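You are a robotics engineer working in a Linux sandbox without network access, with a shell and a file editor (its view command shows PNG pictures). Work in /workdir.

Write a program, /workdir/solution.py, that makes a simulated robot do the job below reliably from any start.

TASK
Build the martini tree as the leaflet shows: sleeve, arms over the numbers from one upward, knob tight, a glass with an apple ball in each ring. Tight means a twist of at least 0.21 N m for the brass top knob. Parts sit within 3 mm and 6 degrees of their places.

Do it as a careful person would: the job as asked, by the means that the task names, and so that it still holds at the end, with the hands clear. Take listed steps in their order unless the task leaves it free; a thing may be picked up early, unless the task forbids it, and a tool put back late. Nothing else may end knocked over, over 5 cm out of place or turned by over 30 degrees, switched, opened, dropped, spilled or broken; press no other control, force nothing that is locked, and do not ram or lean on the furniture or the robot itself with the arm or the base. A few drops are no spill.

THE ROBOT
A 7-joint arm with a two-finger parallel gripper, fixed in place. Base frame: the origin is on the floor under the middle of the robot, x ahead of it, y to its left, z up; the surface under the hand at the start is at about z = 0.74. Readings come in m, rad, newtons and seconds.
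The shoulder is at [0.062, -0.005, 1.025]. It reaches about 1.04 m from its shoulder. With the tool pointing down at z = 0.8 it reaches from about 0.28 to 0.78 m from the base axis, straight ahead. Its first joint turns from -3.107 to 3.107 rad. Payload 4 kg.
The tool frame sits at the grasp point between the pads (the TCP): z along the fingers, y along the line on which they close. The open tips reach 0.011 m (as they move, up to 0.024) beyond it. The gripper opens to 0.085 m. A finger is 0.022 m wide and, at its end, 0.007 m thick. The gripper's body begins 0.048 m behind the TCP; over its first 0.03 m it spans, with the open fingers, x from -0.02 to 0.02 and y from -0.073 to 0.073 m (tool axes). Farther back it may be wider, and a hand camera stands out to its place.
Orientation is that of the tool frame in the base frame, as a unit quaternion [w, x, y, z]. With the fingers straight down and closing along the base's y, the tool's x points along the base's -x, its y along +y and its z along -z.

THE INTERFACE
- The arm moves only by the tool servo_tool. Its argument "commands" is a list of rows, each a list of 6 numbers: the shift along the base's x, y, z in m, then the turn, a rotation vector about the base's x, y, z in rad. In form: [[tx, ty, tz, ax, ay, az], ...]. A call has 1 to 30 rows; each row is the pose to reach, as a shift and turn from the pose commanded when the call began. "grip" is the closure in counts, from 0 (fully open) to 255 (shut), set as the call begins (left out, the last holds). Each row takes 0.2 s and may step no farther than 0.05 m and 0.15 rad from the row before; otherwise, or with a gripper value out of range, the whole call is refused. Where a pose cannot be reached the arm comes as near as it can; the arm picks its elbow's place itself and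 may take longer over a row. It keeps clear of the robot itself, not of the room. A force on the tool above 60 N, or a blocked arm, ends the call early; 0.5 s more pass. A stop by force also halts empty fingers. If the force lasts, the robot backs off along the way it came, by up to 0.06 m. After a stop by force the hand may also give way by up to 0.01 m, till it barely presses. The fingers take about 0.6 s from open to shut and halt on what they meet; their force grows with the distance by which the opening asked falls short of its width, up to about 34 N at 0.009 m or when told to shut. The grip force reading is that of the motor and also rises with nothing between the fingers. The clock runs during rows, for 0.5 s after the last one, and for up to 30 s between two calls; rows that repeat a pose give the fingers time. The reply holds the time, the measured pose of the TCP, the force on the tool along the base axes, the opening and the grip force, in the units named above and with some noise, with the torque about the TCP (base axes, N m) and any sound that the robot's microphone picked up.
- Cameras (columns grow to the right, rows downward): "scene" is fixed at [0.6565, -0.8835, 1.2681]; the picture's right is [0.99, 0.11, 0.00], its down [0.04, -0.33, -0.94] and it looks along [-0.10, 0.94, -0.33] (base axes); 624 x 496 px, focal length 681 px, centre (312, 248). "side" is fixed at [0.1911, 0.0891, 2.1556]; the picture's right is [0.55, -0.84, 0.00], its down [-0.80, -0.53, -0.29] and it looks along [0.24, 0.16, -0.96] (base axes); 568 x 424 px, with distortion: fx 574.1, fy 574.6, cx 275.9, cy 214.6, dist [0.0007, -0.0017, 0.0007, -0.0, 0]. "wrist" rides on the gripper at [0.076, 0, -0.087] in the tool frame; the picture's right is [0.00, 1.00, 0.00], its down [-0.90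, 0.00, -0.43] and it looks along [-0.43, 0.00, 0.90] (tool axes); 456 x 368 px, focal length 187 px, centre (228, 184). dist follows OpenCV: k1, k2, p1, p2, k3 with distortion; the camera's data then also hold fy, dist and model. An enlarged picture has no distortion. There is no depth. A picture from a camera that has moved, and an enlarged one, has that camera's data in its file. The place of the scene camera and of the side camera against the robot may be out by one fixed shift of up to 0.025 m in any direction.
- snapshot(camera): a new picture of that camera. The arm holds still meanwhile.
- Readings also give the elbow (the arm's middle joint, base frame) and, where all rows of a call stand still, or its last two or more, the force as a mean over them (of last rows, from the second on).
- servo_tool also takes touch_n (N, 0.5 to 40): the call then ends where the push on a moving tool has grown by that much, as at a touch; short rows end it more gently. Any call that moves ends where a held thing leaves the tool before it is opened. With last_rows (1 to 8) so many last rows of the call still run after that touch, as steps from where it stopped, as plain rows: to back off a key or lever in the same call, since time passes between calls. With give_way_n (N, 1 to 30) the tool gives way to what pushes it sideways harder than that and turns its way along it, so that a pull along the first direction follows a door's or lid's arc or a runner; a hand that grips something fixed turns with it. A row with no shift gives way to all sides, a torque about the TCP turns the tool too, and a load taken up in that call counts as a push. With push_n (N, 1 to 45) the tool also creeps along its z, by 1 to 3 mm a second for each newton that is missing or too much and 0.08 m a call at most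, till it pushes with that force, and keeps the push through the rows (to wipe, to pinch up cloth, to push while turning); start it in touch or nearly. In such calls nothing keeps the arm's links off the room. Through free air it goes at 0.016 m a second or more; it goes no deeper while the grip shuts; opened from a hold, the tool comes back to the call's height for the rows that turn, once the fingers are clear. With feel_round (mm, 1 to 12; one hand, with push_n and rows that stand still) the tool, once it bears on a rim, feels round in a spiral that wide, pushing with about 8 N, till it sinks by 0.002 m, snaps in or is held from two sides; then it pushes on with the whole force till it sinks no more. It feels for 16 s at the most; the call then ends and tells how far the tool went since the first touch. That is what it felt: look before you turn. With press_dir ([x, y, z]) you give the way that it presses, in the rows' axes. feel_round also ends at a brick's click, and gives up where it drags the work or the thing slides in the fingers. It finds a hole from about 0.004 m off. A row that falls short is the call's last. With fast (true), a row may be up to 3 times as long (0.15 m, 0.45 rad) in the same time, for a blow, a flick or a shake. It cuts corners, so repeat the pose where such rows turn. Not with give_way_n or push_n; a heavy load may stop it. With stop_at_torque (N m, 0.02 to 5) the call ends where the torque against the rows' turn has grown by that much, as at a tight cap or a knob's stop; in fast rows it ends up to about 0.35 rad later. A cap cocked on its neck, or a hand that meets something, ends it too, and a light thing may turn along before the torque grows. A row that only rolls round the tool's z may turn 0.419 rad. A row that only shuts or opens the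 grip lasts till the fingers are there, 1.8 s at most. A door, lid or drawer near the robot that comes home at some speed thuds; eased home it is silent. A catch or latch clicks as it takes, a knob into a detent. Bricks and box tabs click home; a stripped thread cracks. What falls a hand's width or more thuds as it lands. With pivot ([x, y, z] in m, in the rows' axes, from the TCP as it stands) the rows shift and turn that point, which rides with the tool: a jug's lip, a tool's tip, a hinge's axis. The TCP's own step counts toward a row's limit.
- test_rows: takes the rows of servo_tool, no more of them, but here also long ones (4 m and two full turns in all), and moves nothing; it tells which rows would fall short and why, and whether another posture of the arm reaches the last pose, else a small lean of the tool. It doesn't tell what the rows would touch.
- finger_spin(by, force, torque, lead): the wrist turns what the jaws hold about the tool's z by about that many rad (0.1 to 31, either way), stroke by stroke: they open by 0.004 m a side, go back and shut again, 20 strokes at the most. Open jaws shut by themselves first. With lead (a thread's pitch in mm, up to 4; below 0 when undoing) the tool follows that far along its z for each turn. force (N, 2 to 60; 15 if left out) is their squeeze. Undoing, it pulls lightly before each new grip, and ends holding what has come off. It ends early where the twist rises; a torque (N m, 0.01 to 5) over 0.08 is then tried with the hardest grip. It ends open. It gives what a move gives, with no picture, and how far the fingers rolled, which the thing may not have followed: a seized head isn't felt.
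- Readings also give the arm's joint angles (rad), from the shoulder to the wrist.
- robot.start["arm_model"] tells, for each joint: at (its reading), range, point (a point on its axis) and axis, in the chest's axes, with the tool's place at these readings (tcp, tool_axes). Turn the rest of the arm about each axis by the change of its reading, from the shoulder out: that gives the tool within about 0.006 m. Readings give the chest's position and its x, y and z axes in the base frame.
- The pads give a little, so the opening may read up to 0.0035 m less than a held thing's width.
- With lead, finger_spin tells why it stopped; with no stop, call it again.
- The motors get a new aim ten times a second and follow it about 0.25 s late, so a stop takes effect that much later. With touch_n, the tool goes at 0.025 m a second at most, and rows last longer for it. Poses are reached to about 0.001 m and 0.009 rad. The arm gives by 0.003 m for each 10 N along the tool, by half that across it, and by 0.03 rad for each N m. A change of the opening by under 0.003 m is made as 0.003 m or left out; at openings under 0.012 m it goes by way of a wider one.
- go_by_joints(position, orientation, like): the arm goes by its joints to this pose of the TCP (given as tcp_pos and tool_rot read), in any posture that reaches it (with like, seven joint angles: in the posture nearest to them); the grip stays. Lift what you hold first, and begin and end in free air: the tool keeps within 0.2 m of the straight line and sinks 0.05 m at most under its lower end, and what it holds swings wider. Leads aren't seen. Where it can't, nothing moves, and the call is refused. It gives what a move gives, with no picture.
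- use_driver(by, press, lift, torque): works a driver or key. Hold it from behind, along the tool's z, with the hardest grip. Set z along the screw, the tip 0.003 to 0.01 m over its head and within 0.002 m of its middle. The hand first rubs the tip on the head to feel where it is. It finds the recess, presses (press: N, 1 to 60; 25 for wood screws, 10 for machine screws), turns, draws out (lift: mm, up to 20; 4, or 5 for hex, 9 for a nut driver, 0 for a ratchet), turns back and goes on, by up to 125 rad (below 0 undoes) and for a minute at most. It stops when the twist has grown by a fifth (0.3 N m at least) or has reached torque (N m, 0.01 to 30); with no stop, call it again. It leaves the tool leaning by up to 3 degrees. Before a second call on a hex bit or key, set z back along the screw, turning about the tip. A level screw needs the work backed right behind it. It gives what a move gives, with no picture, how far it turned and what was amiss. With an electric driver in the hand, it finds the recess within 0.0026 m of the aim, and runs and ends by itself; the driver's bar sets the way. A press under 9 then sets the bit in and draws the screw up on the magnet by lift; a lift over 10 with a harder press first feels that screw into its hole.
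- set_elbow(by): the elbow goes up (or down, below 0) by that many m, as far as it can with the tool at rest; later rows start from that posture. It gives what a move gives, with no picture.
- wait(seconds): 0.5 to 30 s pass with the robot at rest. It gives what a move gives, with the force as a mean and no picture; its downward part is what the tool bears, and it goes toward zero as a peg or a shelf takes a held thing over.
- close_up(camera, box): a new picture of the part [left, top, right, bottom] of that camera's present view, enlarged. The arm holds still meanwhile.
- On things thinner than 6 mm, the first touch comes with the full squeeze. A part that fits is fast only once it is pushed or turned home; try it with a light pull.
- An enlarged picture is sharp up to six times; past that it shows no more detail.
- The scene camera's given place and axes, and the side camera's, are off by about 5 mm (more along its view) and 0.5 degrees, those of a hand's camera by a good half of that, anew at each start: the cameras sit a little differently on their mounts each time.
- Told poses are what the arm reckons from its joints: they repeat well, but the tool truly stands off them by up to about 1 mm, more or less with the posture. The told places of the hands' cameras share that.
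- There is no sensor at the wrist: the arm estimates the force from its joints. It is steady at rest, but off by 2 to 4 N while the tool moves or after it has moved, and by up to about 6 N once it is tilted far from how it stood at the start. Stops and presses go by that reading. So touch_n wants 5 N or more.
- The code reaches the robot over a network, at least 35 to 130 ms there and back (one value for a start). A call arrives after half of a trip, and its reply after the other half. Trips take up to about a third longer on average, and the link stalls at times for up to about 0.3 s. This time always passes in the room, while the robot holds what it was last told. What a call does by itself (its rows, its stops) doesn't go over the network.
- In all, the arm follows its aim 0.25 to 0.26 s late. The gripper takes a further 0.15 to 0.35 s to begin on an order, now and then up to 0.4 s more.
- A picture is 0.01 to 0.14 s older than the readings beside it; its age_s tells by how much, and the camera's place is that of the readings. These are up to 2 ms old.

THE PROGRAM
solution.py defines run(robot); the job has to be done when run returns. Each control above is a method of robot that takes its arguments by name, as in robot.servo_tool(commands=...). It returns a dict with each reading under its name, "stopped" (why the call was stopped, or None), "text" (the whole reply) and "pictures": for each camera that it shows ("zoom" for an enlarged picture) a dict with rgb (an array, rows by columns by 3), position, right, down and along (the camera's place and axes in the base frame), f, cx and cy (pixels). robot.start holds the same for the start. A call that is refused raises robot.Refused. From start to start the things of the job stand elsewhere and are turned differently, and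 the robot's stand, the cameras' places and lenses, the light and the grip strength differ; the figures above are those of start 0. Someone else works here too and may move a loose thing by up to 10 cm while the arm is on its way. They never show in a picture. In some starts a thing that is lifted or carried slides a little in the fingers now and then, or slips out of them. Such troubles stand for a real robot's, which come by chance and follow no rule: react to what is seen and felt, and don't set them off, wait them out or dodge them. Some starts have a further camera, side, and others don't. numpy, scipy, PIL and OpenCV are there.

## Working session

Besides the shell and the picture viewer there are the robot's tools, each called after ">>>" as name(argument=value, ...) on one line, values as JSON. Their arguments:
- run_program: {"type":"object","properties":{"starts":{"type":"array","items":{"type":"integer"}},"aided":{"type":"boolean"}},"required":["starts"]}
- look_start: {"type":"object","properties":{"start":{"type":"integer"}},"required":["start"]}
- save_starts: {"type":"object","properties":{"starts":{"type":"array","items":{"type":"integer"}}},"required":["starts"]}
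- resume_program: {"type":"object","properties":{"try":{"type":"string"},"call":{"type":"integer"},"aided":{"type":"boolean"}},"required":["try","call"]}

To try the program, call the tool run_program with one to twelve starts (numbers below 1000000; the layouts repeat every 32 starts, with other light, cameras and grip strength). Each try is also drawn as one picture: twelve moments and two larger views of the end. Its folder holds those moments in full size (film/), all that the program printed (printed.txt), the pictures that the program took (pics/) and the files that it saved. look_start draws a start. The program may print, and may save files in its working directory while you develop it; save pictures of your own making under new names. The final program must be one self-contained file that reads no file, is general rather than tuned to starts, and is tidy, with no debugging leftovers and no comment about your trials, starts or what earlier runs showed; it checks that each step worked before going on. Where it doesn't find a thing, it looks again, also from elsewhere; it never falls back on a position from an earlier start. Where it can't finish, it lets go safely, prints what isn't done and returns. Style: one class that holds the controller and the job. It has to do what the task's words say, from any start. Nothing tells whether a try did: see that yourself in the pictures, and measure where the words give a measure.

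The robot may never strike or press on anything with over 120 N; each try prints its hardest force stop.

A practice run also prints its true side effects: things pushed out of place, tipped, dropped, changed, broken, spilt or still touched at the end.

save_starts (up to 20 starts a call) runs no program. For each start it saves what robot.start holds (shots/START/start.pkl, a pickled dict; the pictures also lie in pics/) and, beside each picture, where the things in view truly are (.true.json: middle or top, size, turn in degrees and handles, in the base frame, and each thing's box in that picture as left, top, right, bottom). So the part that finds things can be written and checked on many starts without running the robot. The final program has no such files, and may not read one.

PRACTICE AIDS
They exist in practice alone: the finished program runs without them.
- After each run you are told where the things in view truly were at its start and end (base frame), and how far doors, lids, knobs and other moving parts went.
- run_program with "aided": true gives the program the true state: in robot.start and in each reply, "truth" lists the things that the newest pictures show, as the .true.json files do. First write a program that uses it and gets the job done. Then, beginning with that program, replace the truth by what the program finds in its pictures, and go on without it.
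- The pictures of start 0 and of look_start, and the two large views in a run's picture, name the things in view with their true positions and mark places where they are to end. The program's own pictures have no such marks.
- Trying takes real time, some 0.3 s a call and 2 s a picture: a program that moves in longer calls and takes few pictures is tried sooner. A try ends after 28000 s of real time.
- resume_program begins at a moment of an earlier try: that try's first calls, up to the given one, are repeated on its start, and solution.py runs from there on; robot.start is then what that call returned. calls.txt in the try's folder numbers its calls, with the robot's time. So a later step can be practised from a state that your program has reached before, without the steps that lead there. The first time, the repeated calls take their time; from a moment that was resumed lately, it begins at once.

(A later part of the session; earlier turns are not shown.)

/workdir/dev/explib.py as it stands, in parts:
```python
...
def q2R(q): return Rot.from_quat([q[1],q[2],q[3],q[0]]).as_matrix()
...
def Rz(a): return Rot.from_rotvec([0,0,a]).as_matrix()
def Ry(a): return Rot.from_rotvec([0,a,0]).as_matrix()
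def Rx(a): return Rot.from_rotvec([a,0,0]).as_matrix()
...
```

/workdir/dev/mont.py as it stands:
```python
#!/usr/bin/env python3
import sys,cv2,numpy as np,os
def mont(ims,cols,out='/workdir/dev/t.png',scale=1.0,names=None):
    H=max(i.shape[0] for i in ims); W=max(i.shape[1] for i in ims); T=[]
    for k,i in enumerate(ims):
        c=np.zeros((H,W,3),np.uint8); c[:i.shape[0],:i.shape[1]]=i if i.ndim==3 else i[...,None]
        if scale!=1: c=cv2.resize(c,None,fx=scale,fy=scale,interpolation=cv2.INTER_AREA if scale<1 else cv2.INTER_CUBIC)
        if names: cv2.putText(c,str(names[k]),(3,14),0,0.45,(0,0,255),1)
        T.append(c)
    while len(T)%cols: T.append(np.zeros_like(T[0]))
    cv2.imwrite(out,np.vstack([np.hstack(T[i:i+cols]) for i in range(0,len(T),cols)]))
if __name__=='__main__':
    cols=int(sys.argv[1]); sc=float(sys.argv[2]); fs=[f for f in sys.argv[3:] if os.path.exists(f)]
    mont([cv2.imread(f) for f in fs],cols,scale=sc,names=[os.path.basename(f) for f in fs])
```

View /workdir/dev/t.png

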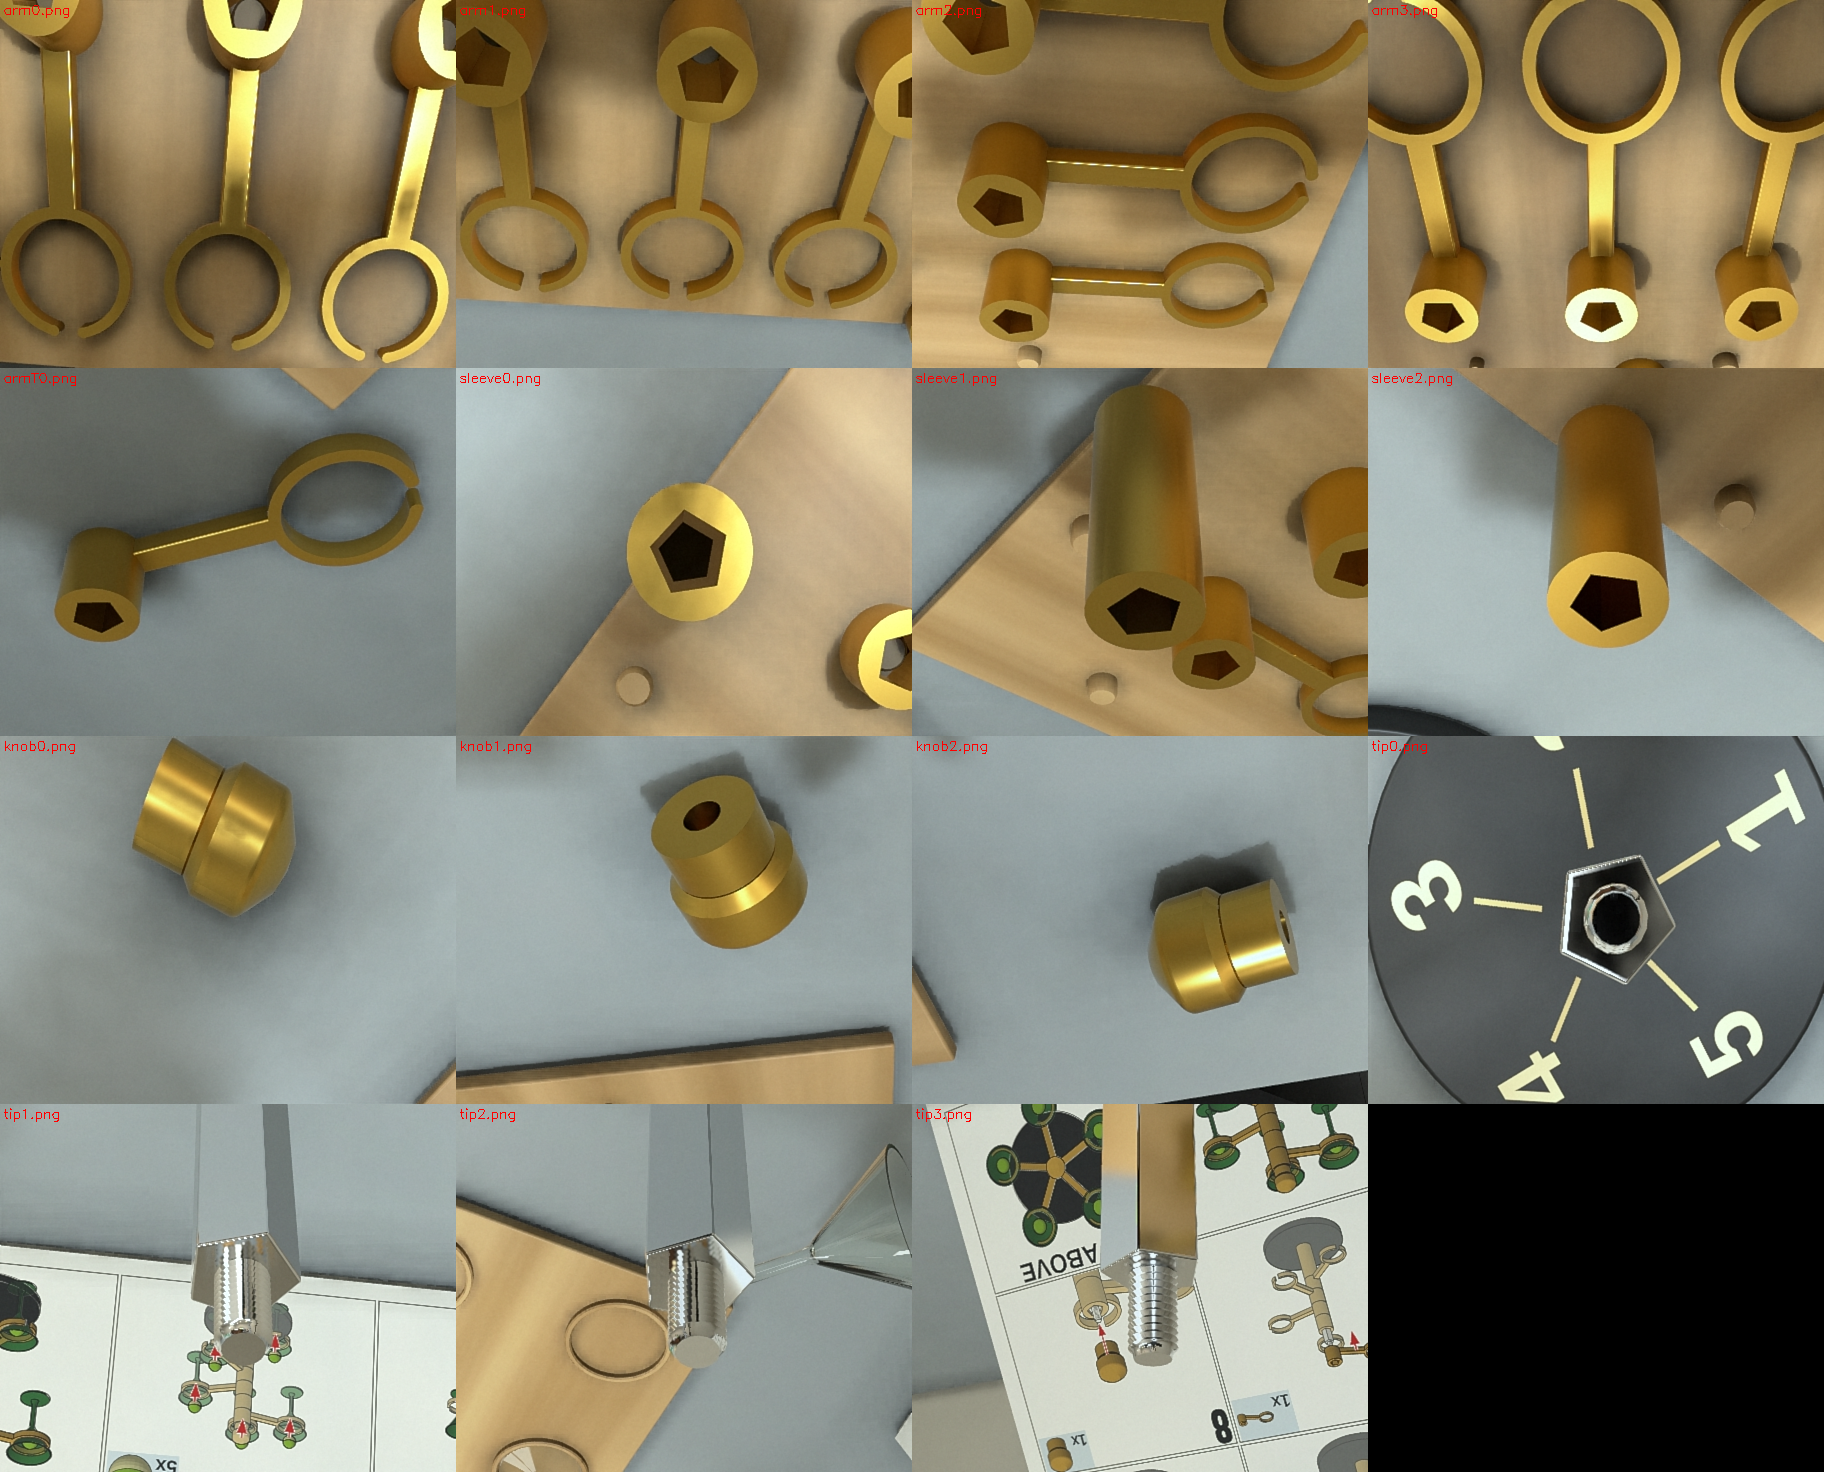

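```bash
cd /workdir/runs/005_start3; python3 ../../dev/mont.py 4 1 base?.png glass?.png lying?.png ball?.png arm_full.png base_full.png glass_full.png
```

```text
(no output)
```

View /workdir/dev/t.png

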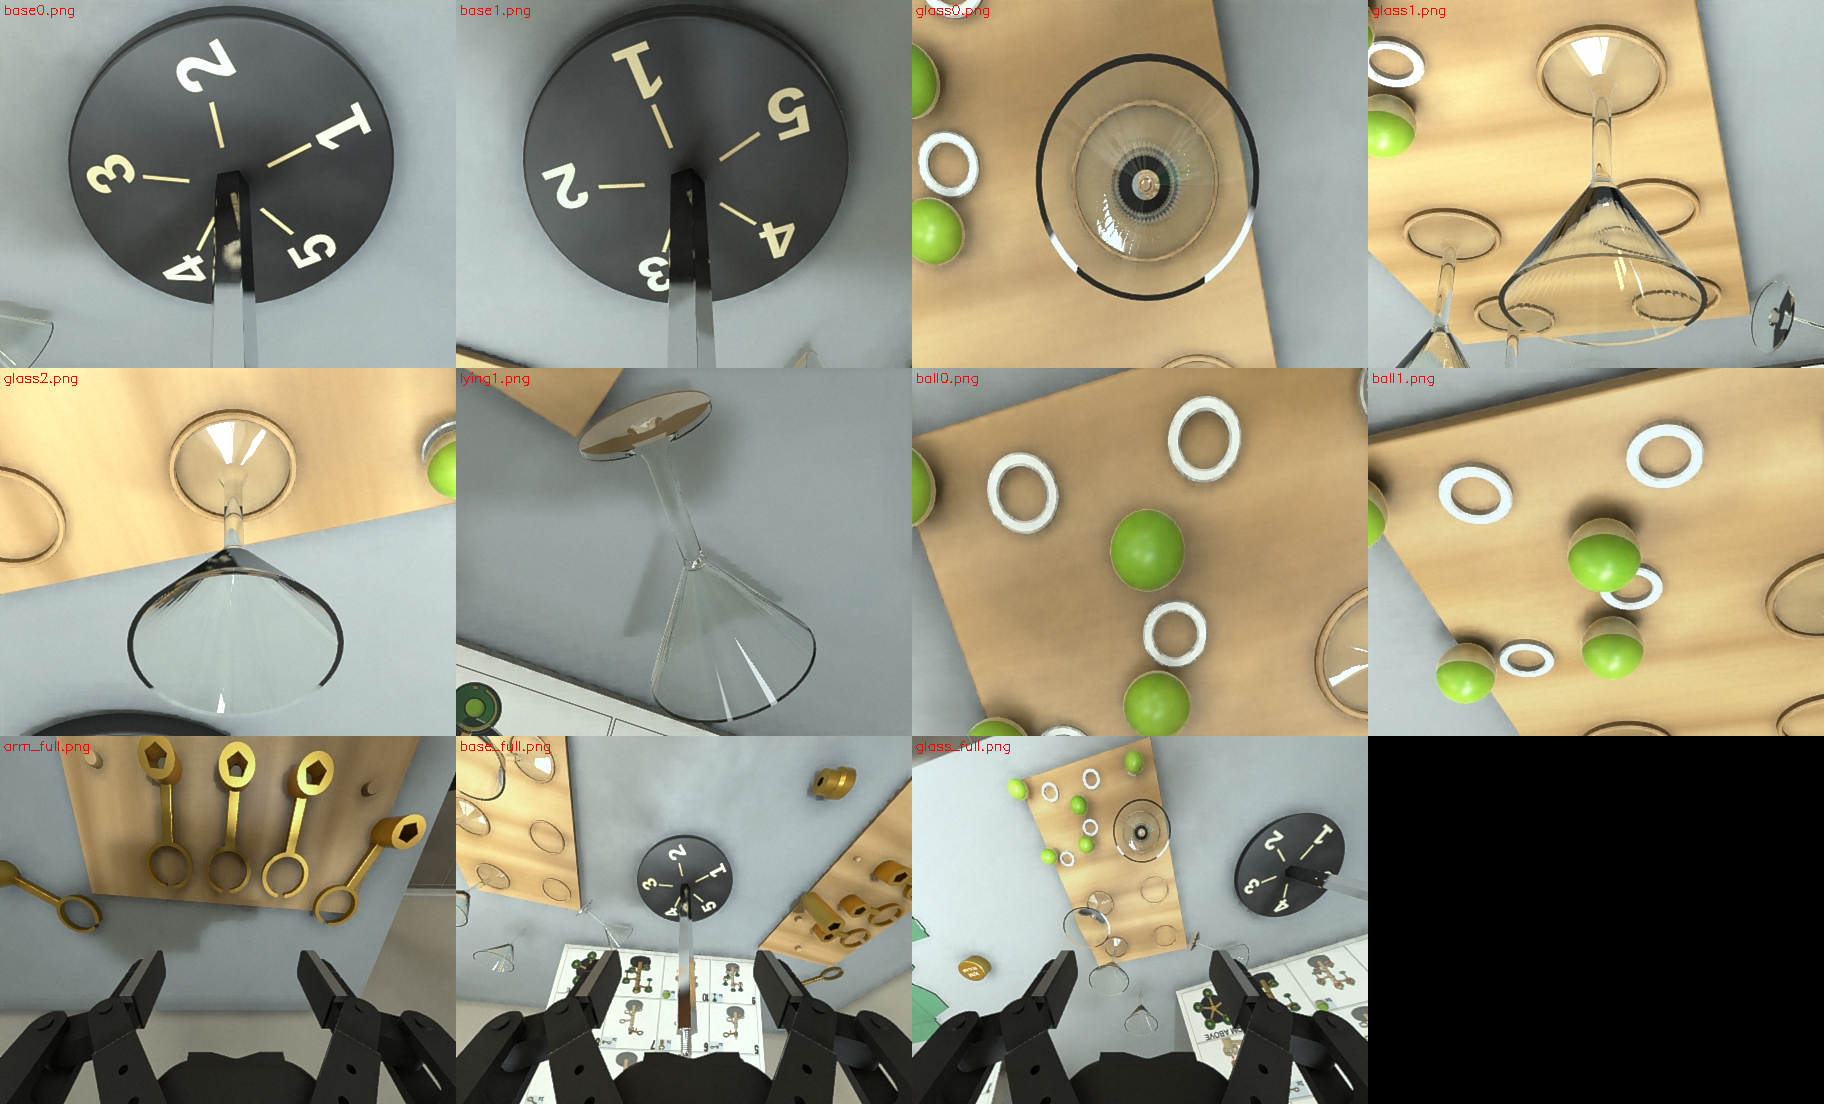

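```bash
cd /workdir; cat > dev/geo.py <<'EOF'
# measuring tool: free shape parameters + hand camera offset, fitted on several pictures
import numpy as np, cv2, pickle, sys
from scipy.spatial.transform import Rotation as Rot
from scipy.optimize import least_squares
sys.path.insert(0,'/workdir/dev')
from explib import q2R,Rz,Ry,Rx
from mont import mont
np.set_printoptions(precision=4,suppress=True,linewidth=150)
def load(f):
    p,last=pickle.load(open(f,'rb')); p=dict(p); p['last']=last; p['M']=np.array([p['right'],p['down'],p['along']]).T
    U,_,V=np.linalg.svd(p['M']); p['M']=U@V
    p['img']=p['rgb'].astype(np.float32); return p
def cam(p,d): return p['position']+p['M']@d[:3], p['M']@Rot.from_rotvec(d[3:6]).as_matrix()
def proj(p,d,P):
    c,M=cam(p,d); v=(P-c)@M
    return v[...,:2]/v[...,2:]*p['f']+[p['cx']-.5,p['cy']-.5]
def ray(p,d,u,v):
    c,M=cam(p,d); r=M@[(u+.5-p['cx'])/p['f'],(v+.5-p['cy'])/p['f'],1]; return c,r/np.linalg.norm(r)
def onz(p,d,u,v,z):
    c,r=ray(p,d,u,v); return c+r*(z-c[2])/r[2]
def tri(obs,d):
    A=np.zeros((3,3)); b=np.zeros(3)
    for p,u,v in obs:
        c,r=ray(p,d,u,v); Q=np.eye(3)-np.outer(r,r); A+=Q; b+=Q@c
    return np.linalg.solve(A,b)
def circ(r,z,n=60,c=(0,0),a0=0,a1=2*np.pi):
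    a=a0+(a1-a0)*(np.arange(n)+.5)/n
    return np.c_[c[0]+r*np.cos(a),c[1]+r*np.sin(a),np.full(n,z)],np.c_[-np.sin(a),np.cos(a),0*a]
def seg(a,b,n=8,m=0.1):
    a=np.array(a,float);b=np.array(b,float); t=np.linspace(m,1-m,n)[:,None]
    return a+(b-a)*t,np.tile((b-a)/np.linalg.norm(b-a),(n,1))
def pent(ap,z,n=8):
    R=ap/np.cos(np.pi/5); V=[(R*np.cos(a),R*np.sin(a),z) for a in np.radians(36+72*np.arange(6))]
    return [seg(V[i],V[i+1],n,0.15) for i in range(5)]
def near(r,z,c,n=40,half=80,c0=(0,0),flip=0):
    a=np.arctan2(c[1]-c0[1],c[0]-c0[0])+flip*np.pi; return circ(r,z,n,c0,a-np.radians(half),a+np.radians(half))
def sil(r0,z0,r1,z1,c,n=10,m=0.15):
    k=(r1-r0)/(z1-z0); x=np.clip((r0+k*(c[2]-z0))/np.hypot(c[0],c[1]),-1,1); a=np.arctan2(c[1],c[0])
    return [seg((r0*np.cos(b),r0*np.sin(b),z0),(r1*np.cos(b),r1*np.sin(b),z1),n,m) for b in (a+np.arccos(x),a-np.arccos(x))]
def cat(L): return np.vstack([l[0] for l in L]),np.vstack([l[1] for l in L])
def find(p,uv,n,reach):
    s=np.arange(-reach-1,reach+1.01,.5); t=n[:,::-1]*[-1,1]; prof=0
    for k in (-2,-1,0,1,2):
        g=(uv[:,None]+n[:,None]*s[None,:,None]+k*t[:,None]).astype(np.float32)
        prof=prof+cv2.remap(p['img'],g[...,0],g[...,1],cv2.INTER_CUBIC,borderMode=cv2.BORDER_REPLICATE)/5
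    G=np.linalg.norm(prof[:,2:]-prof[:,:-2],axis=2); s=s[1:-1]
    pk=(G[:,1:-1]>=G[:,2:])&(G[:,1:-1]>G[:,:-2])
    W=np.where(pk,G[:,1:-1],0)*np.exp(-.5*(s[1:-1]/(0.7*reach))**2); i=W.argmax(1)+1; a=np.arange(len(uv))
    l,m,r=G[a,i-1],G[a,i],G[a,i+1]; o=s[i]+.25*(l-r)/np.minimum(l-2*m+r,-1e-6)
    H,Wd=p['img'].shape[:2]
    ok=(W.max(1)>5)&(uv>3).all(1)&(uv<[Wd-4,H-4]).all(1)
    return o,ok
def fit(items,par,free,reaches=(12,8,5,3,2,2),prior={}):
    """items: (picture, model(par, camera position)->world points, tangents)"""
    def dvec(q): return np.array([q[k] for k in 'dx dy dz da db dc'.split()])
    def geom(q,p,m):
        d=dvec(q); P,T=m(q,cam(p,d)[0]); return proj(p,d,P),proj(p,d,P+1e-4*T)
    for reach in reaches:
        obs=[]
        for p,m in items:
            uv,u2=geom(par,p,m); t=u2-uv; t/=np.linalg.norm(t,axis=1)[:,None]+1e-12; n=t[:,::-1]*[-1,1]
            o,ok=find(p,uv,n,reach); obs.append((uv+n*o[:,None],n,ok))
        x0=np.array([par[k] for k in free])
        def res(x):
            q={**par,**dict(zip(free,x))}
            return np.concatenate([(((geom(q,p,m)[0]-e)*n).sum(1))[ok] for (p,m),(e,n,ok) in zip(items,obs)]+[[(q[k]-v)/s for k,(v,s) in prior.items()]])
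        r=least_squares(res,x0,loss='cauchy',f_scale=max(.4,reach/5),x_scale=1e-3,max_nfev=25)
        par.update(zip(free,r.x))
    print('median px',np.median(abs(r.fun)).round(3),{k:round(par[k]*1000,2) for k in free})
    ims=[]
    for p,m in items:
        im=cv2.resize(p['rgb'][:,:,::-1],None,fx=2,fy=2,interpolation=cv2.INTER_CUBIC)
        for u in geom(par,p,m)[0]: cv2.circle(im,(int((u[0]*2+.5)*8),int((u[1]*2+.5)*8)),8,(0,0,255),-1,cv2.LINE_AA,3)
        ims.append(im)
    return ims
def placed(f,n):
    def m(q,c):
        R=Rz(q[n+'yaw'])@Ry(q.get(n+'pitch',0))@Rx(q.get(n+'roll',0)); t=np.array([q[n+'x'],q[n+'y'],q[n+'z']])
        P,T=cat(f(q,R.T@(c-t))); return P@R.T+t,T@R.T
    return m
EOF
cat > dev/g1.py <<'EOF'
from geo import *
D='/workdir/runs/005_start3/'
L=lambda n: load(D+n+'.pkl')
# hand-eye as told
for n in ['base0','tip1']:
    p=L(n); R=q2R(p['last']['tool_rot']); print(R.T@(p['position']-p['last']['tcp_pos']),R.T@p['M'],p['f'],p['cx'],p['cy'])
tips=[L('tip%d'%i) for i in range(4)]
obs=[(tips[0],248,183),(tips[1],244,244),(tips[2],242,248),(tips[3],241,254)]
b0,b1=L('base0'),L('base1')
def res(x):
    d=x[:6]; r=[proj(p,d,np.array([x[6],x[7],0.977]))-[u,v] for p,u,v in obs]
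    for p,k,(u,v) in [(b0,0,(311,144)),(b0,1,(212,102)),(b0,2,(143,177)),(b1,0,(197,104)),(b1,1,(142,186)),(b1,4,(303,133)),(b1,3,(299,224)),(tips[0],0,(352,107)),(tips[0],2,(106,165)),(tips[0],4,(328,273)),(tips[0],1,(209,33))]:
        a=x[8]+k*np.radians(72); r.append(proj(p,d,np.array([x[6]+x[9]*np.cos(a),x[7]+x[9]*np.sin(a),x[10]]))-[u,v])
    return np.concatenate(r)
r=least_squares(res,[0]*6+[0.492,0.282,np.pi,0.04,0.752],x_scale=1e-3); print(r.x,np.degrees(r.x[8]),r.fun.round(1))
d=r.x[:6]; np.save('d.npy',r.x)
c=r.x[6:8]
print('line inner',[np.linalg.norm(onz(b0,d,u,v,r.x[10])[:2]-c) for u,v in [(268,166),(222,147),(189,181)]])
print('pent',[(np.linalg.norm(onz(tips[0],d,u,v,0.961)[:2]-c)) for u,v in [(274,119),(308,189),(259,248),(192,216),(198,136)]])
print('corner',tri([(tips[1],300,172),(tips[0],192,216)],d),tri([(tips[1],300,172),(tips[0],259,248)],d),tri([(tips[1],300,172),(tips[0],308,189)],d))
A=[L('arm%d'%i) for i in range(4)]
print('hub',tri([(A[1],251,72),(A[2],87,207),(A[3],233,317)],d),tri([(A[1],251,72),(A[2],102,321),(A[3],233,317)],d))
print('ring',tri([(A[0],227,285),(A[1],226,250),(A[3],233,62)],d))
EOF
cd dev; python3 g1.py
```

```text
[ 0.0759 -0.0017 -0.0867] [[-0.0002 -0.9033 -0.429 ]
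 [ 1.     -0.0007  0.001 ]
 [-0.0012 -0.429   0.9033]] 636.1 228.0 296.3
[ 0.076  -0.0016 -0.0866] [[ 0.0001 -0.9028 -0.43  ]
 [ 1.     -0.0002  0.0005]
 [-0.0005 -0.43    0.9028]] 1121.6 228.0 283.0
[-0.0026  0.0005  0.001  -0.0018  0.0018  0.0013  0.4937  0.281   3.1401  0.0407  0.7548] 179.91412732140142 [ 0.9  0.1 -0.8 -0.3 -1.4 -0.   1.4  0.3 -0.5  0.3 -0.7 -0.1 -0.2 -0.7  0.7  0.4  0.9  0.4  0.5 -0.2  0.5 -0.  -0.4  0.4  0.1 -0.3  0.3  0.4 -0.7
 -0.4]
line inner [np.float64(0.019398404480452373), np.float64(0.019390144944609687), np.float64(0.019402775731326764)]
pent [np.float64(0.008615217650218929), np.float64(0.008553077548856631), np.float64(0.008599791092922091), np.float64(0.008741931045282796), np.float64(0.008823435548494012)]
corner [0.4948 0.2839 0.9599] [0.4931 0.2914 0.9517] [0.4867 0.286  0.961 ]
hub [0.268  0.446  0.7757] [0.2695 0.4531 0.7973]
ring [0.2119 0.5118 0.7508]
```

```bash
cd /workdir/dev; cat > g2.py <<'EOF'
from geo import *
D='/workdir/runs/005_start3/'
L=lambda n: load(D+n+'.pkl')
x=np.load('d.npy'); par=dict(zip('dx dy dz da db dc'.split(),x[:6]))
par.update(bx=x[6],by=x[7],bz=0.74,byaw=x[8],top=0.0148,R=0.075,l0=0.0194,l1=0.0407,lw=0.001,ap=0.007,sh=0.220,ap2=0.0067,sr=0.003,st=0.237)
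def lines(q,c):
    o=[]
    for k in range(5):
        R=Rz(k*2*np.pi/5)
        for a,b,n in [((q['l0'],q['lw']),(q['l1'],q['lw']),8),((q['l0'],-q['lw']),(q['l1'],-q['lw']),8),((q['l0'],0.0003),(q['l0'],-0.0003),2),((q['l1'],0.0003),(q['l1'],-0.0003),2)]:
            o.append(seg(R@[*a,q['top']],R@[*b,q['top']],n))
    return o
def base(q,c): return lines(q,c)+[near(q['R'],q['top']-0.0007,c,60,70,flip=1),near(q['R'],0,c,30,50)]
def rod(q,c):
    R=q['ap']/np.cos(np.pi/5); o=[]
    for a in np.radians(36+72*np.arange(5)):
        v=np.array([R*np.cos(a),R*np.sin(a)])
        if (c[:2]-v)@v/np.linalg.norm(c[:2]-v)/R>-0.55: o.append(seg((*v,q['sh']-0.03),(*v,q['sh']),12))
    return o+pent(q['ap'],q['sh'])+[circ(q['sr'],q['st'],24)]
def top(q,c): return lines(q,c)+pent(q['ap'],q['sh'])+[circ(q['sr'],q['st'],24)]
items=[(L('base0'),placed(base,'b')),(L('base1'),placed(base,'b')),(L('tip0'),placed(top,'b'))]+[(L('tip%d'%i),placed(rod,'b')) for i in (1,2,3)]
ims=fit(items,par,'dx dy dz da db dc bx by byaw top R l0 l1 lw ap sh sr'.split(),reaches=(4,3,3,2,2))
pickle.dump(par,open('par.pkl','wb'))
keep=ims[2:4]
# arm
d=np.array([par[k] for k in 'dx dy dz da db dc'.split()])
A=[L('arm%d'%i) for i in range(4)]; T=L('armT0')
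print('hub',tri([(A[1],251,72),(A[2],87,207),(A[3],233,317)],d))
print('ring',tri([(A[0],227,285),(A[1],226,250),(A[2],336,167),(A[3],233,62)],d))
print('bar@hub',tri([(A[0],244,70),(A[2],136,156),(A[3],233,256)],d),'bar@ring',tri([(A[0],233,225),(A[1],233,200),(A[2],275,165),(A[3],233,143)],d))
mont(keep,2)
EOF
python3 g2.py
```

```text
median px 0.211 {'dx': np.float64(-2.64), 'dy': np.float64(0.27), 'dz': np.float64(1.49), 'da': np.float64(-2.11), 'db': np.float64(2.84), 'dc': np.float64(1.23), 'bx': np.float64(493.54), 'by': np.float64(281.09), 'byaw': np.float64(3142.03), 'top': np.float64(14.77), 'R': np.float64(74.3), 'l0': np.float64(19.33), 'l1': np.float64(40.67), 'lw': np.float64(0.94), 'ap': np.float64(6.89), 'sh': np.float64(220.52), 'sr': np.float64(3.0)}
hub [0.2679 0.4461 0.7756]
ring [0.2113 0.5117 0.7491]
bar@hub [0.2589 0.4558 0.7508] bar@ring [0.2268 0.4929 0.751 ]
```

```bash
cd /workdir/dev; cat > g3.py <<'EOF'
from geo import *
D='/workdir/runs/005_start3/'
L=lambda n: load(D+n+'.pkl')
par=pickle.load(open('par.pkl','rb'))
par.update(ax=0.2679,ay=0.4461,az=0.748,ayaw=np.radians(131),hr=0.014,hh=0.028,hp=0.0075,rx=0.085,ri=0.020,ro=0.024,rt=0.006,rb=0.0,bw=0.004,bt=0.006,gap=0.004,
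 sx=0.3245,sy=0.408,sz=0.748,syaw=0,sh2=0.07,sr2=0.014,sp=0.0075)
def arm(q,c):
    o=[circ(q['hr'],q['hh'],40)]+pent(q['hp'],q['hh'],6)
    if np.hypot(*c[:2])>0.06: o+=sil(q['hr'],0.008,q['hr'],q['hh'],c)
    c0=(q['rx'],0)
    o+=[circ(q['ri'],q['rt'],50,c0,0.4,2*np.pi-0.4),circ(q['ro'],q['rt'],25,c0,0.4,np.pi-.3),circ(q['ro'],q['rt'],25,c0,np.pi+.3,2*np.pi-.4)]
    o+=[near(q['ro'],q['rb'],c,20,40,c0),near(q['ri'],q['rb'],c,20,40,c0,1)]
    o+=[seg((0.03,s*q['bw'],q['bt']),(0.06,s*q['bw'],q['bt']),10) for s in (1,-1)]
    return o
def slv(q,c):
    o=[circ(q['sr2'],q['sh2'],40)]+pent(q['sp'],q['sh2'],6)
    if np.hypot(*c[:2])>0.06: o+=sil(q['sr2'],0.008,q['sr2'],q['sh2'],c)+[near(q['sr2'],0,c,20,60)]
    return o
ims=fit([(L('arm%d'%i),placed(arm,'a')) for i in range(4)],par,'ax ay az ayaw'.split(),reaches=(12,8,5))
ims=fit([(L('arm%d'%i),placed(arm,'a')) for i in range(4)],par,'ax ay az ayaw hr hp rx ri ro rt rb bw bt'.split(),reaches=(5,4,3,2,2))
d=np.array([par[k] for k in 'dx dy dz da db dc'.split()])
S=[L('sleeve%d'%i) for i in range(3)]
t=tri([(S[0],234,184),(S[1],232,242),(S[2],239,231)],d); v=onz(S[0],d,228,141,t[2])-t
par.update(sx=t[0],sy=t[1],syaw=np.arctan2(v[1],v[0])+np.pi); print(t,np.degrees(par['syaw']))
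i2=fit([(s,placed(slv,'s')) for s in S],par,'sx sy sz syaw sh2 sr2 sp'.split(),reaches=(6,4,3,2,2))
pickle.dump(par,open('par.pkl','wb'))
mont([ims[0],ims[2],ims[3],cv2.resize(cv2.imread(D+'armT0.png'),None,fx=2,fy=2,interpolation=cv2.INTER_CUBIC)],2,scale=0.9)
EOF
sed -i 's/round(par\[k\]\*1000,2)/round(float(par[k])*1000,2)/' geo.py; python3 g3.py
```

```text
median px 1.132 {'ax': 267.19, 'ay': 446.76, 'az': 748.77, 'ayaw': 2274.39}
median px 0.2 {'ax': 267.24, 'ay': 446.76, 'az': 748.09, 'ayaw': 2277.18, 'hr': 14.02, 'hp': 7.21, 'rx': 85.24, 'ri': 20.46, 'ro': 24.59, 'rt': 8.06, 'rb': 0.17, 'bw': 4.35, 'bt': 8.03}
[0.3248 0.408  0.8175] 88.89501989137213
median px 0.28 {'sx': 324.94, 'sy': 408.22, 'sz': 748.19, 'syaw': 1537.65, 'sh2': 70.11, 'sr2': 14.01, 'sp': 7.23}
```

View /workdir/dev/t.png

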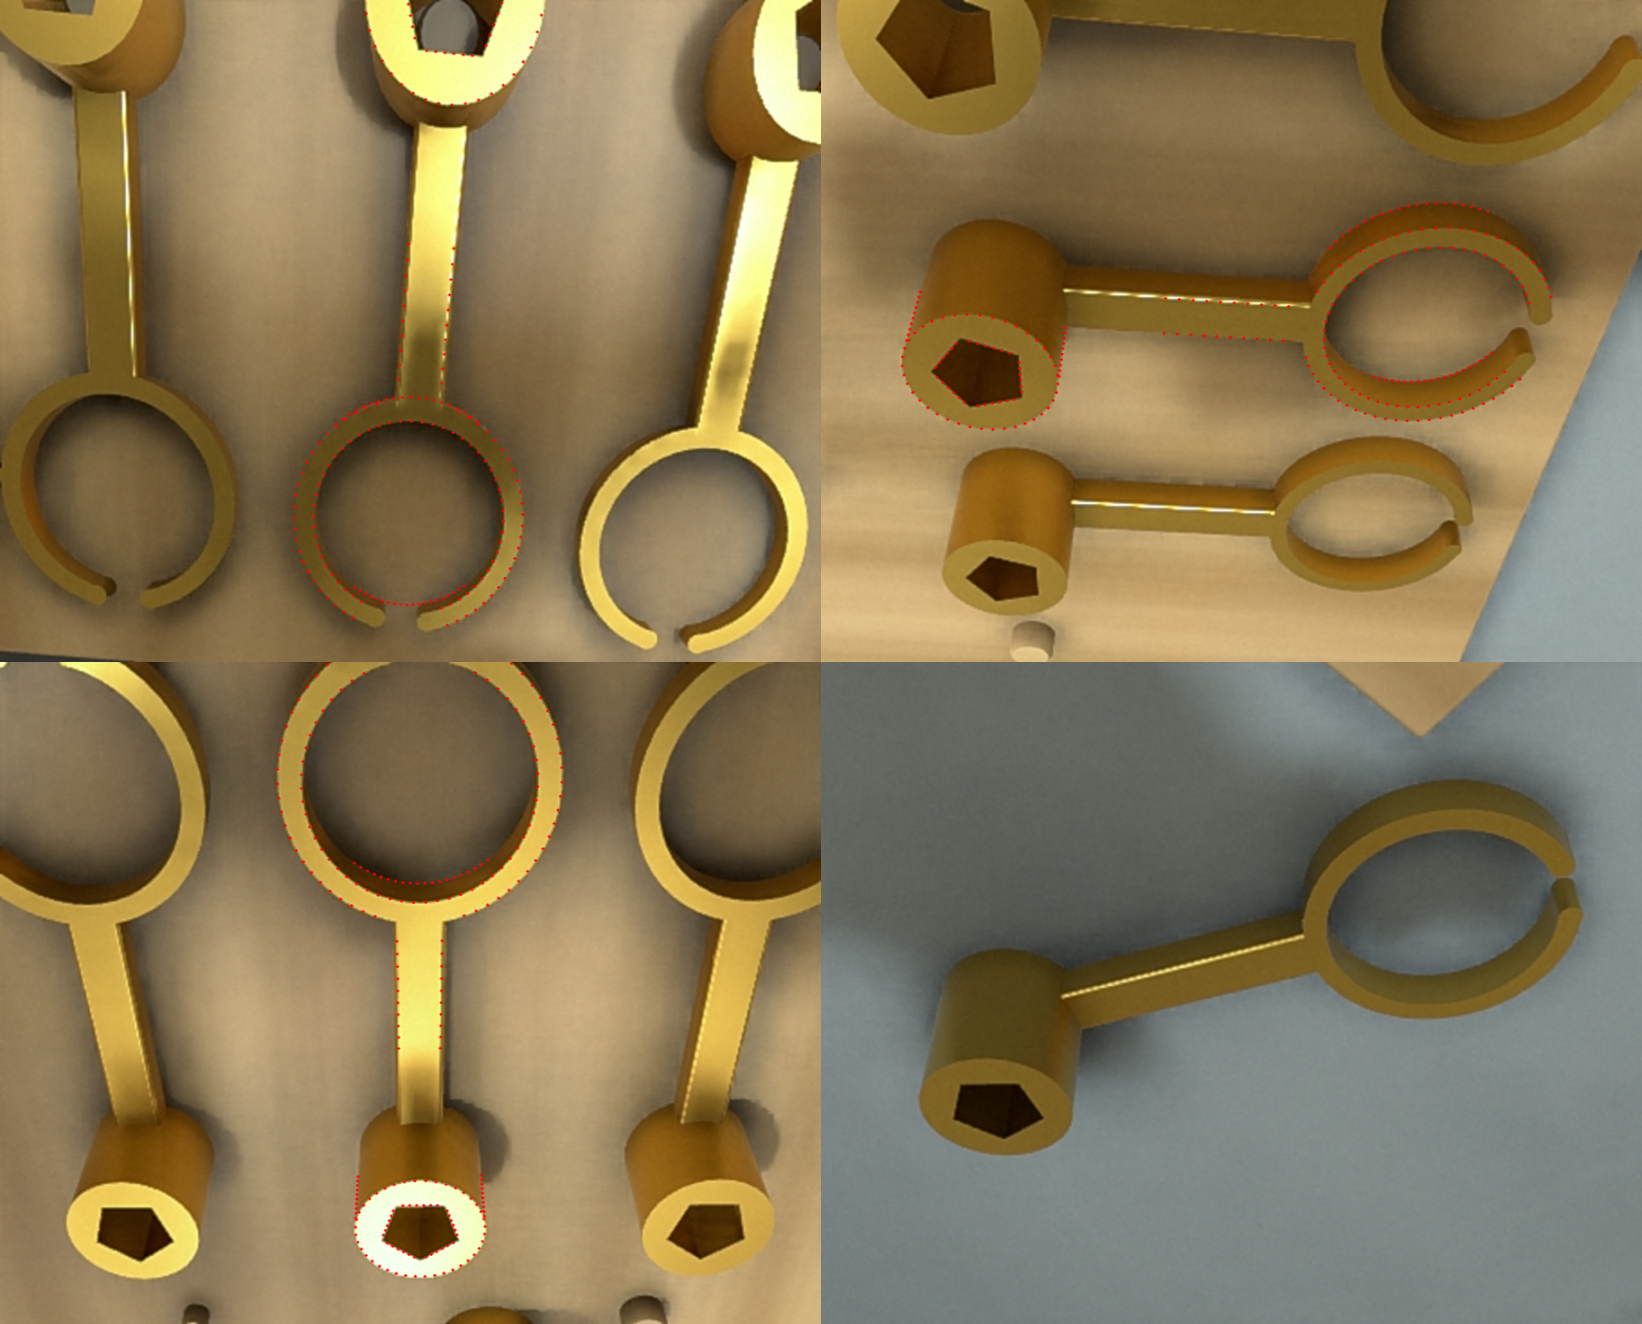

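```bash
cd /workdir/dev; cat > g4.py <<'EOF'
from geo import *
D='/workdir/runs/005_start3/'
L=lambda n: load(D+n+'.pkl')
par=pickle.load(open('par.pkl','rb'))
d=np.array([par[k] for k in 'dx dy dz da db dc'.split()])
K=[L('knob%d'%i) for i in range(3)]
h=tri([(K[1],246,79),(K[2],374,191)],d); t=tri([(K[0],293,110),(K[2],238,226)],d); print(h,t,np.linalg.norm(t-h))
ax=(t-h)/np.linalg.norm(t-h)
par.update(kx=h[0],ky=h[1],kz=h[2],kyaw=np.arctan2(ax[1],ax[0]),kpitch=np.arccos(ax[2]),k0=0.012,kz1=0.014,k1=0.012,k2=0.015,kz2=0.0175,kz3=0.027,k4=0.005,kz4=0.033,kh=0.004)
def knob(q,c):
    o=sil(q['k0'],0,q['k0'],q['kz1'],c)+sil(q['k2'],q['kz2'],q['k2'],q['kz3'],c)
    if abs(c[2]-0.03)<0.09: o+=sil(q['k2'],q['kz3'],q['k4'],q['kz4'],c,8,0.2)+sil(q['k1'],q['kz1'],q['k2'],q['kz2'],c,4,.3)
    o+=[near(q['k0'],0,c,20),near(q['k0'],q['kz1'],c,20,70),near(q['k2'],q['kz2'],c,20)]
    if c[2]<-0.02: o+=[near(q['k0'],0,c,20,80,flip=1),circ(q['kh'],0,20)]
    if c[2]<-0.09: o+=[near(q['k2'],q['kz3'],c,20)]
    return o
ims=fit([(k,placed(knob,'k')) for k in K],par,'kx ky kz kyaw kpitch'.split(),reaches=(10,8,5))
ims=fit([(k,placed(knob,'k')) for k in K],par,'kx ky kz kyaw kpitch k0 kz1 k1 k2 kz2 kz3 k4 kh'.split(),reaches=(6,4,3,2))
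G=[L('glass%d'%i) for i in range(3)]; Y=L('lying1')
par.update(gx=0.558,gy=0.066,gz=0.748,gyaw=0,gr=0.028,gh=0.085,gi=0.0268,gs=0.003,gb=0.045,gr0=0.004,gf=0.019,gft=0.002)
def glass(q,c):
    o=[circ(q['gr'],q['gh'],50),circ(q['gi'],q['gh'],50)]
    if np.hypot(*c[:2])>0.1: o+=sil(q['gr0'],q['gb'],q['gr'],q['gh'],c,14,0.08)+sil(q['gs'],0.012,q['gs'],q['gb']-0.003,c)
    return o
i2=fit([(k,placed(glass,'g')) for k in G],par,'gx gy gz'.split(),reaches=(10,6,3))
i2=fit([(k,placed(glass,'g')) for k in G],par,'gx gy gz gr gi gs gr0'.split(),reaches=(5,3,2,2))
rim=onz(Y,d,277,305,0.768); foot=onz(Y,d,190,58,0.759); ax=(rim-foot); print(rim,foot,np.linalg.norm(ax)); ax/=np.linalg.norm(ax)
par.update(yx=foot[0],yy=foot[1],yz=foot[2],yyaw=np.arctan2(ax[1],ax[0]),ypitch=np.radians(84))
def ly(q,c): return glass(q,c)[:1]+glass(q,c)[2:]+[circ(q['gf'],0.001,40)]
i3=fit([(Y,placed(ly,'y'))],par,'yx yy yyaw'.split(),reaches=(12,8,5))
i3=fit([(Y,placed(ly,'y'))],par,'yx yy yz yyaw ypitch gf'.split(),reaches=(6,4,3,2))
pickle.dump(par,open('par.pkl','wb'))
mont([ims[0][0:400,200:650],ims[1][50:450,330:780],ims[2][230:630,400:850],i2[1][:,200:750],i2[2][:,200:750],i3[0][:,200:750]],3)
EOF
python3 g4.py
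```

```text
[0.2969 0.2393 0.756 ] [0.2647 0.2568 0.7482] 0.0375430532252762Traceback (most recent call last):
  File "/workdir/dev/g4.py", line 17, in <module>
    ims=fit([(k,placed(knob,'k')) for k in K],par,'kx ky kz kyaw kpitch'.split(),reaches=(10,8,5))
  File "/workdir/dev/geo.py", line 67, in fit
    r=least_squares(res,x0,loss='cauchy',f_scale=max(.4,reach/5),x_scale=1e-3,max_nfev=25)
    return func(*args, **kwargs)
    result = trf(vector_fun.fun, vector_fun.jac, x0, f0, J0, lb, ub, ftol, xtol,
                 gtol, max_nfev, x_scale, loss_function, tr_solver,
                 tr_options.copy(), verbose, callback=callback_wrapped)
    return trf_no_bounds(
        fun, jac, x0, f0, J0, ftol, xtol, gtol, max_nfev, x_scale,
        loss_function, tr_solver, tr_options, verbose, callback=callback)
    f_new = fun(x_new)
    self._update_fun()
    ~~~~~~~~~~~~~~~~^^
    self.f = self.fun_wrapped(xp_copy(self.x))
             ~~~~~~~~~~~~~~~~^^^^^^^^^^^^^^^^^
    return np.atleast_1d(self.fun(x))
                         ~~~~~~~~^^^
    return self.f(x, *self.args, **self.kwargs)
           ~~~~~~^^^^^^^^^^^^^^^^^^^^^^^^^^^^^^
  File "/workdir/dev/geo.py", line 66, in res
    return np.concatenate([(((geom(q,p,m)[0]-e)*n).sum(1))[ok] for (p,m),(e,n,ok) in zip(items,obs)]+[[(q[k]-v)/s for k,(v,s) in prior.items()]])
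                              ~~~~~~~~~~~~~~^~
ValueError: operands could not be broadcast together with shapes (164,2) (140,2) 
```

View /workdir/dev/t.png

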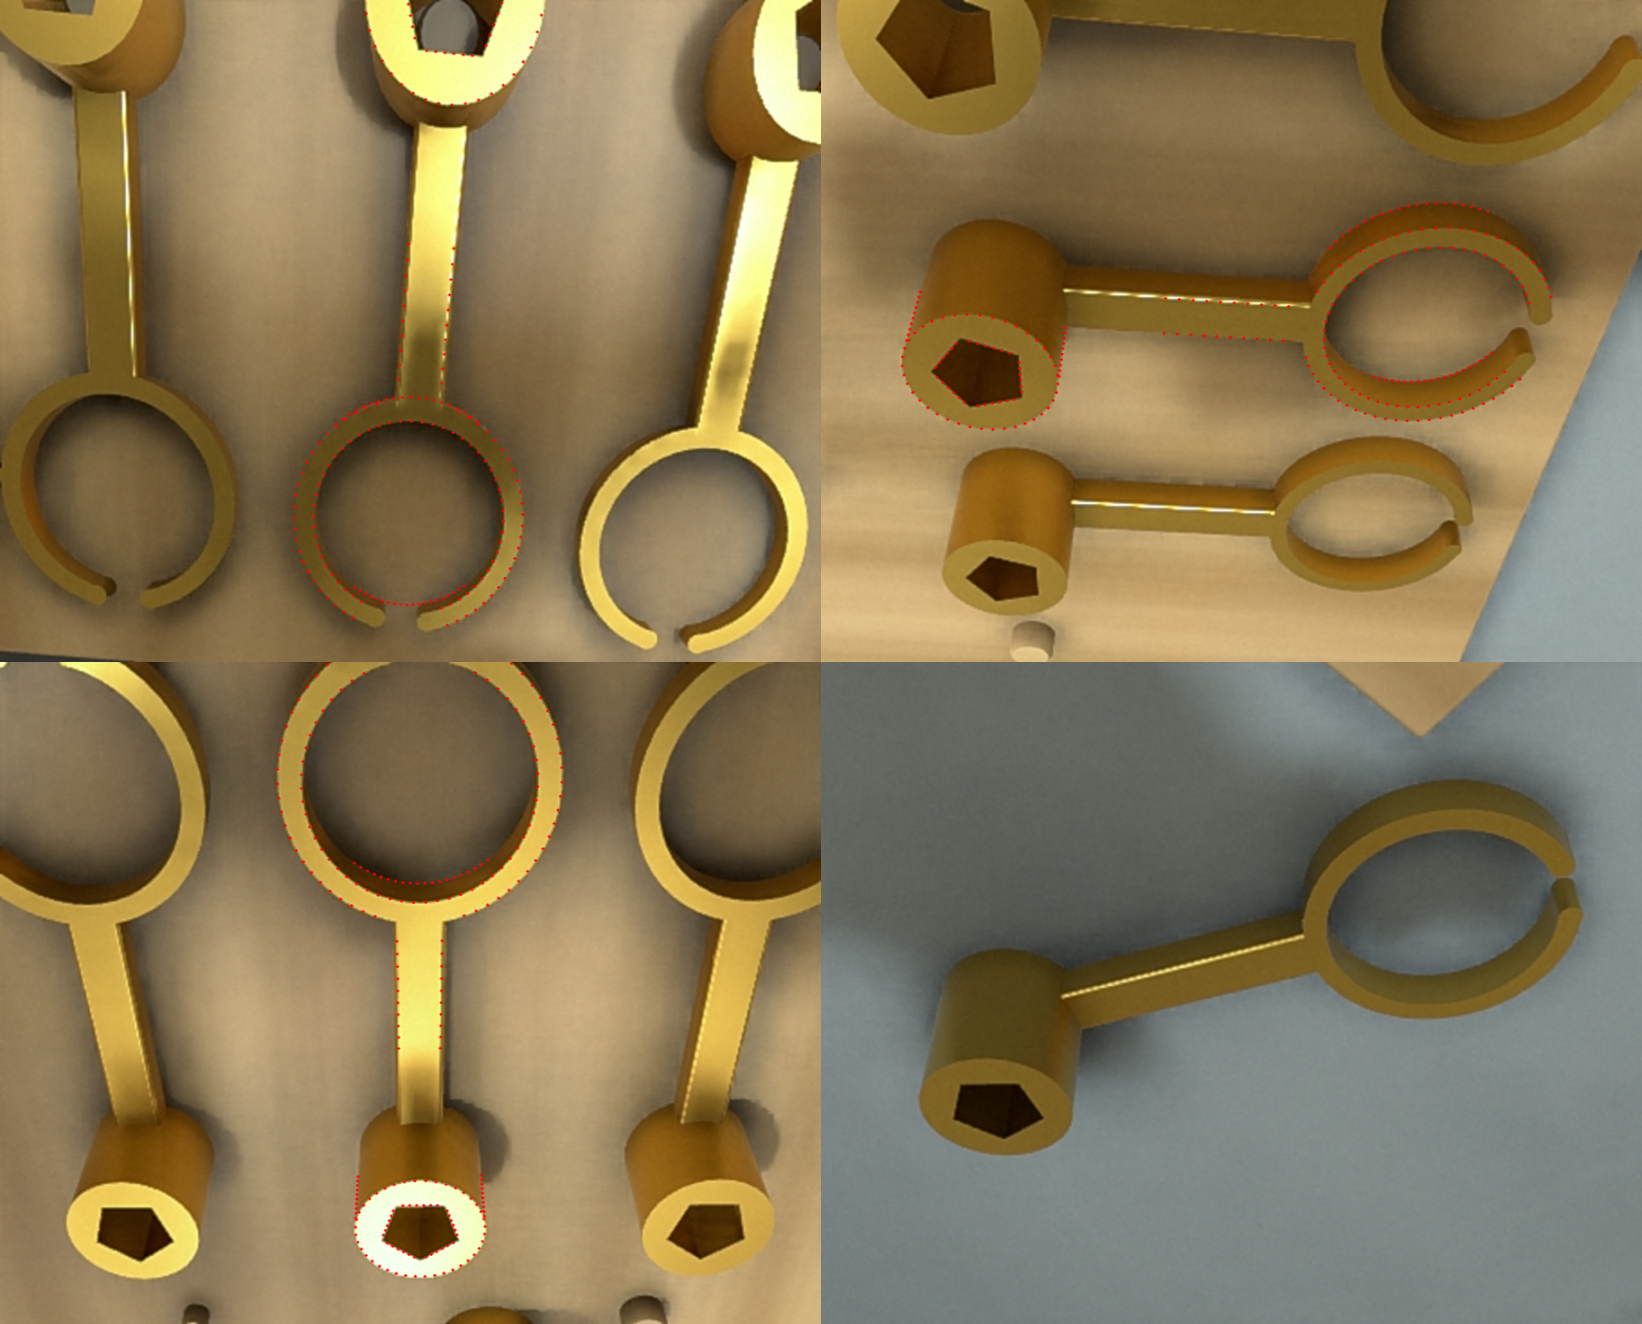

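```bash
cd /workdir/dev; python3 - <<'EOF'
s=open('g4.py').read()
s=s.replace("def knob(q,c):","def mk(i): return lambda q,c: knob(q,c,i)\ndef knob(q,c,i):").replace("if abs(c[2]-0.03)<0.09:","if i!=1:").replace("if c[2]<-0.02:","if i>0:").replace("if c[2]<-0.09:","if i==1:").replace("[(k,placed(knob,'k')) for k in K]","[(k,placed(mk(i),'k')) for i,k in enumerate(K)]")
s=s.replace("def glass(q,c):","def glass(q,c,side=False):").replace("np.hypot(*c[:2])>0.1:","side or np.hypot(*c[:2])>0.06:")
s=s.replace("kpitch=np.arccos(ax[2])","kpitch=np.radians(80)").replace("kz=h[2]","kz=0.7525")
open('g4.py','w').write(s)
EOF
python3 g4.py 2>&1 | tail -12
```

```text
[0.2969 0.2393 0.756 ] [0.2647 0.2568 0.7482] 0.0375430532252762
median px 0.972 {'kx': 297.13, 'ky': 239.49, 'kz': 754.83, 'kyaw': 2506.8, 'kpitch': 1546.17}
median px 0.316 {'kx': 296.78, 'ky': 239.75, 'kz': 755.58, 'kyaw': 2515.7, 'kpitch': 1609.25, 'k0': 12.07, 'kz1': 12.74, 'k1': 11.94, 'k2': 14.85, 'kz2': 16.21, 'kz3': 27.56, 'k4': 4.16, 'kh': 4.29}
median px 0.714 {'gx': 558.38, 'gy': 66.22, 'gz': 748.53}
median px 0.331 {'gx': 558.44, 'gy': 66.13, 'gz': 748.55, 'gr': 27.95, 'gi': 26.4, 'gs': 3.01, 'gr0': 2.96}
[0.647 0.316 0.768] [0.6585 0.229  0.759 ] 0.08819157143476028
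median px 0.666 {'yx': 659.04, 'yy': 227.02, 'yyaw': 1713.52}
median px 0.187 {'yx': 658.94, 'yy': 226.62, 'yz': 760.52, 'yyaw': 1711.48, 'ypitch': 1485.87, 'gf': 18.93}
```

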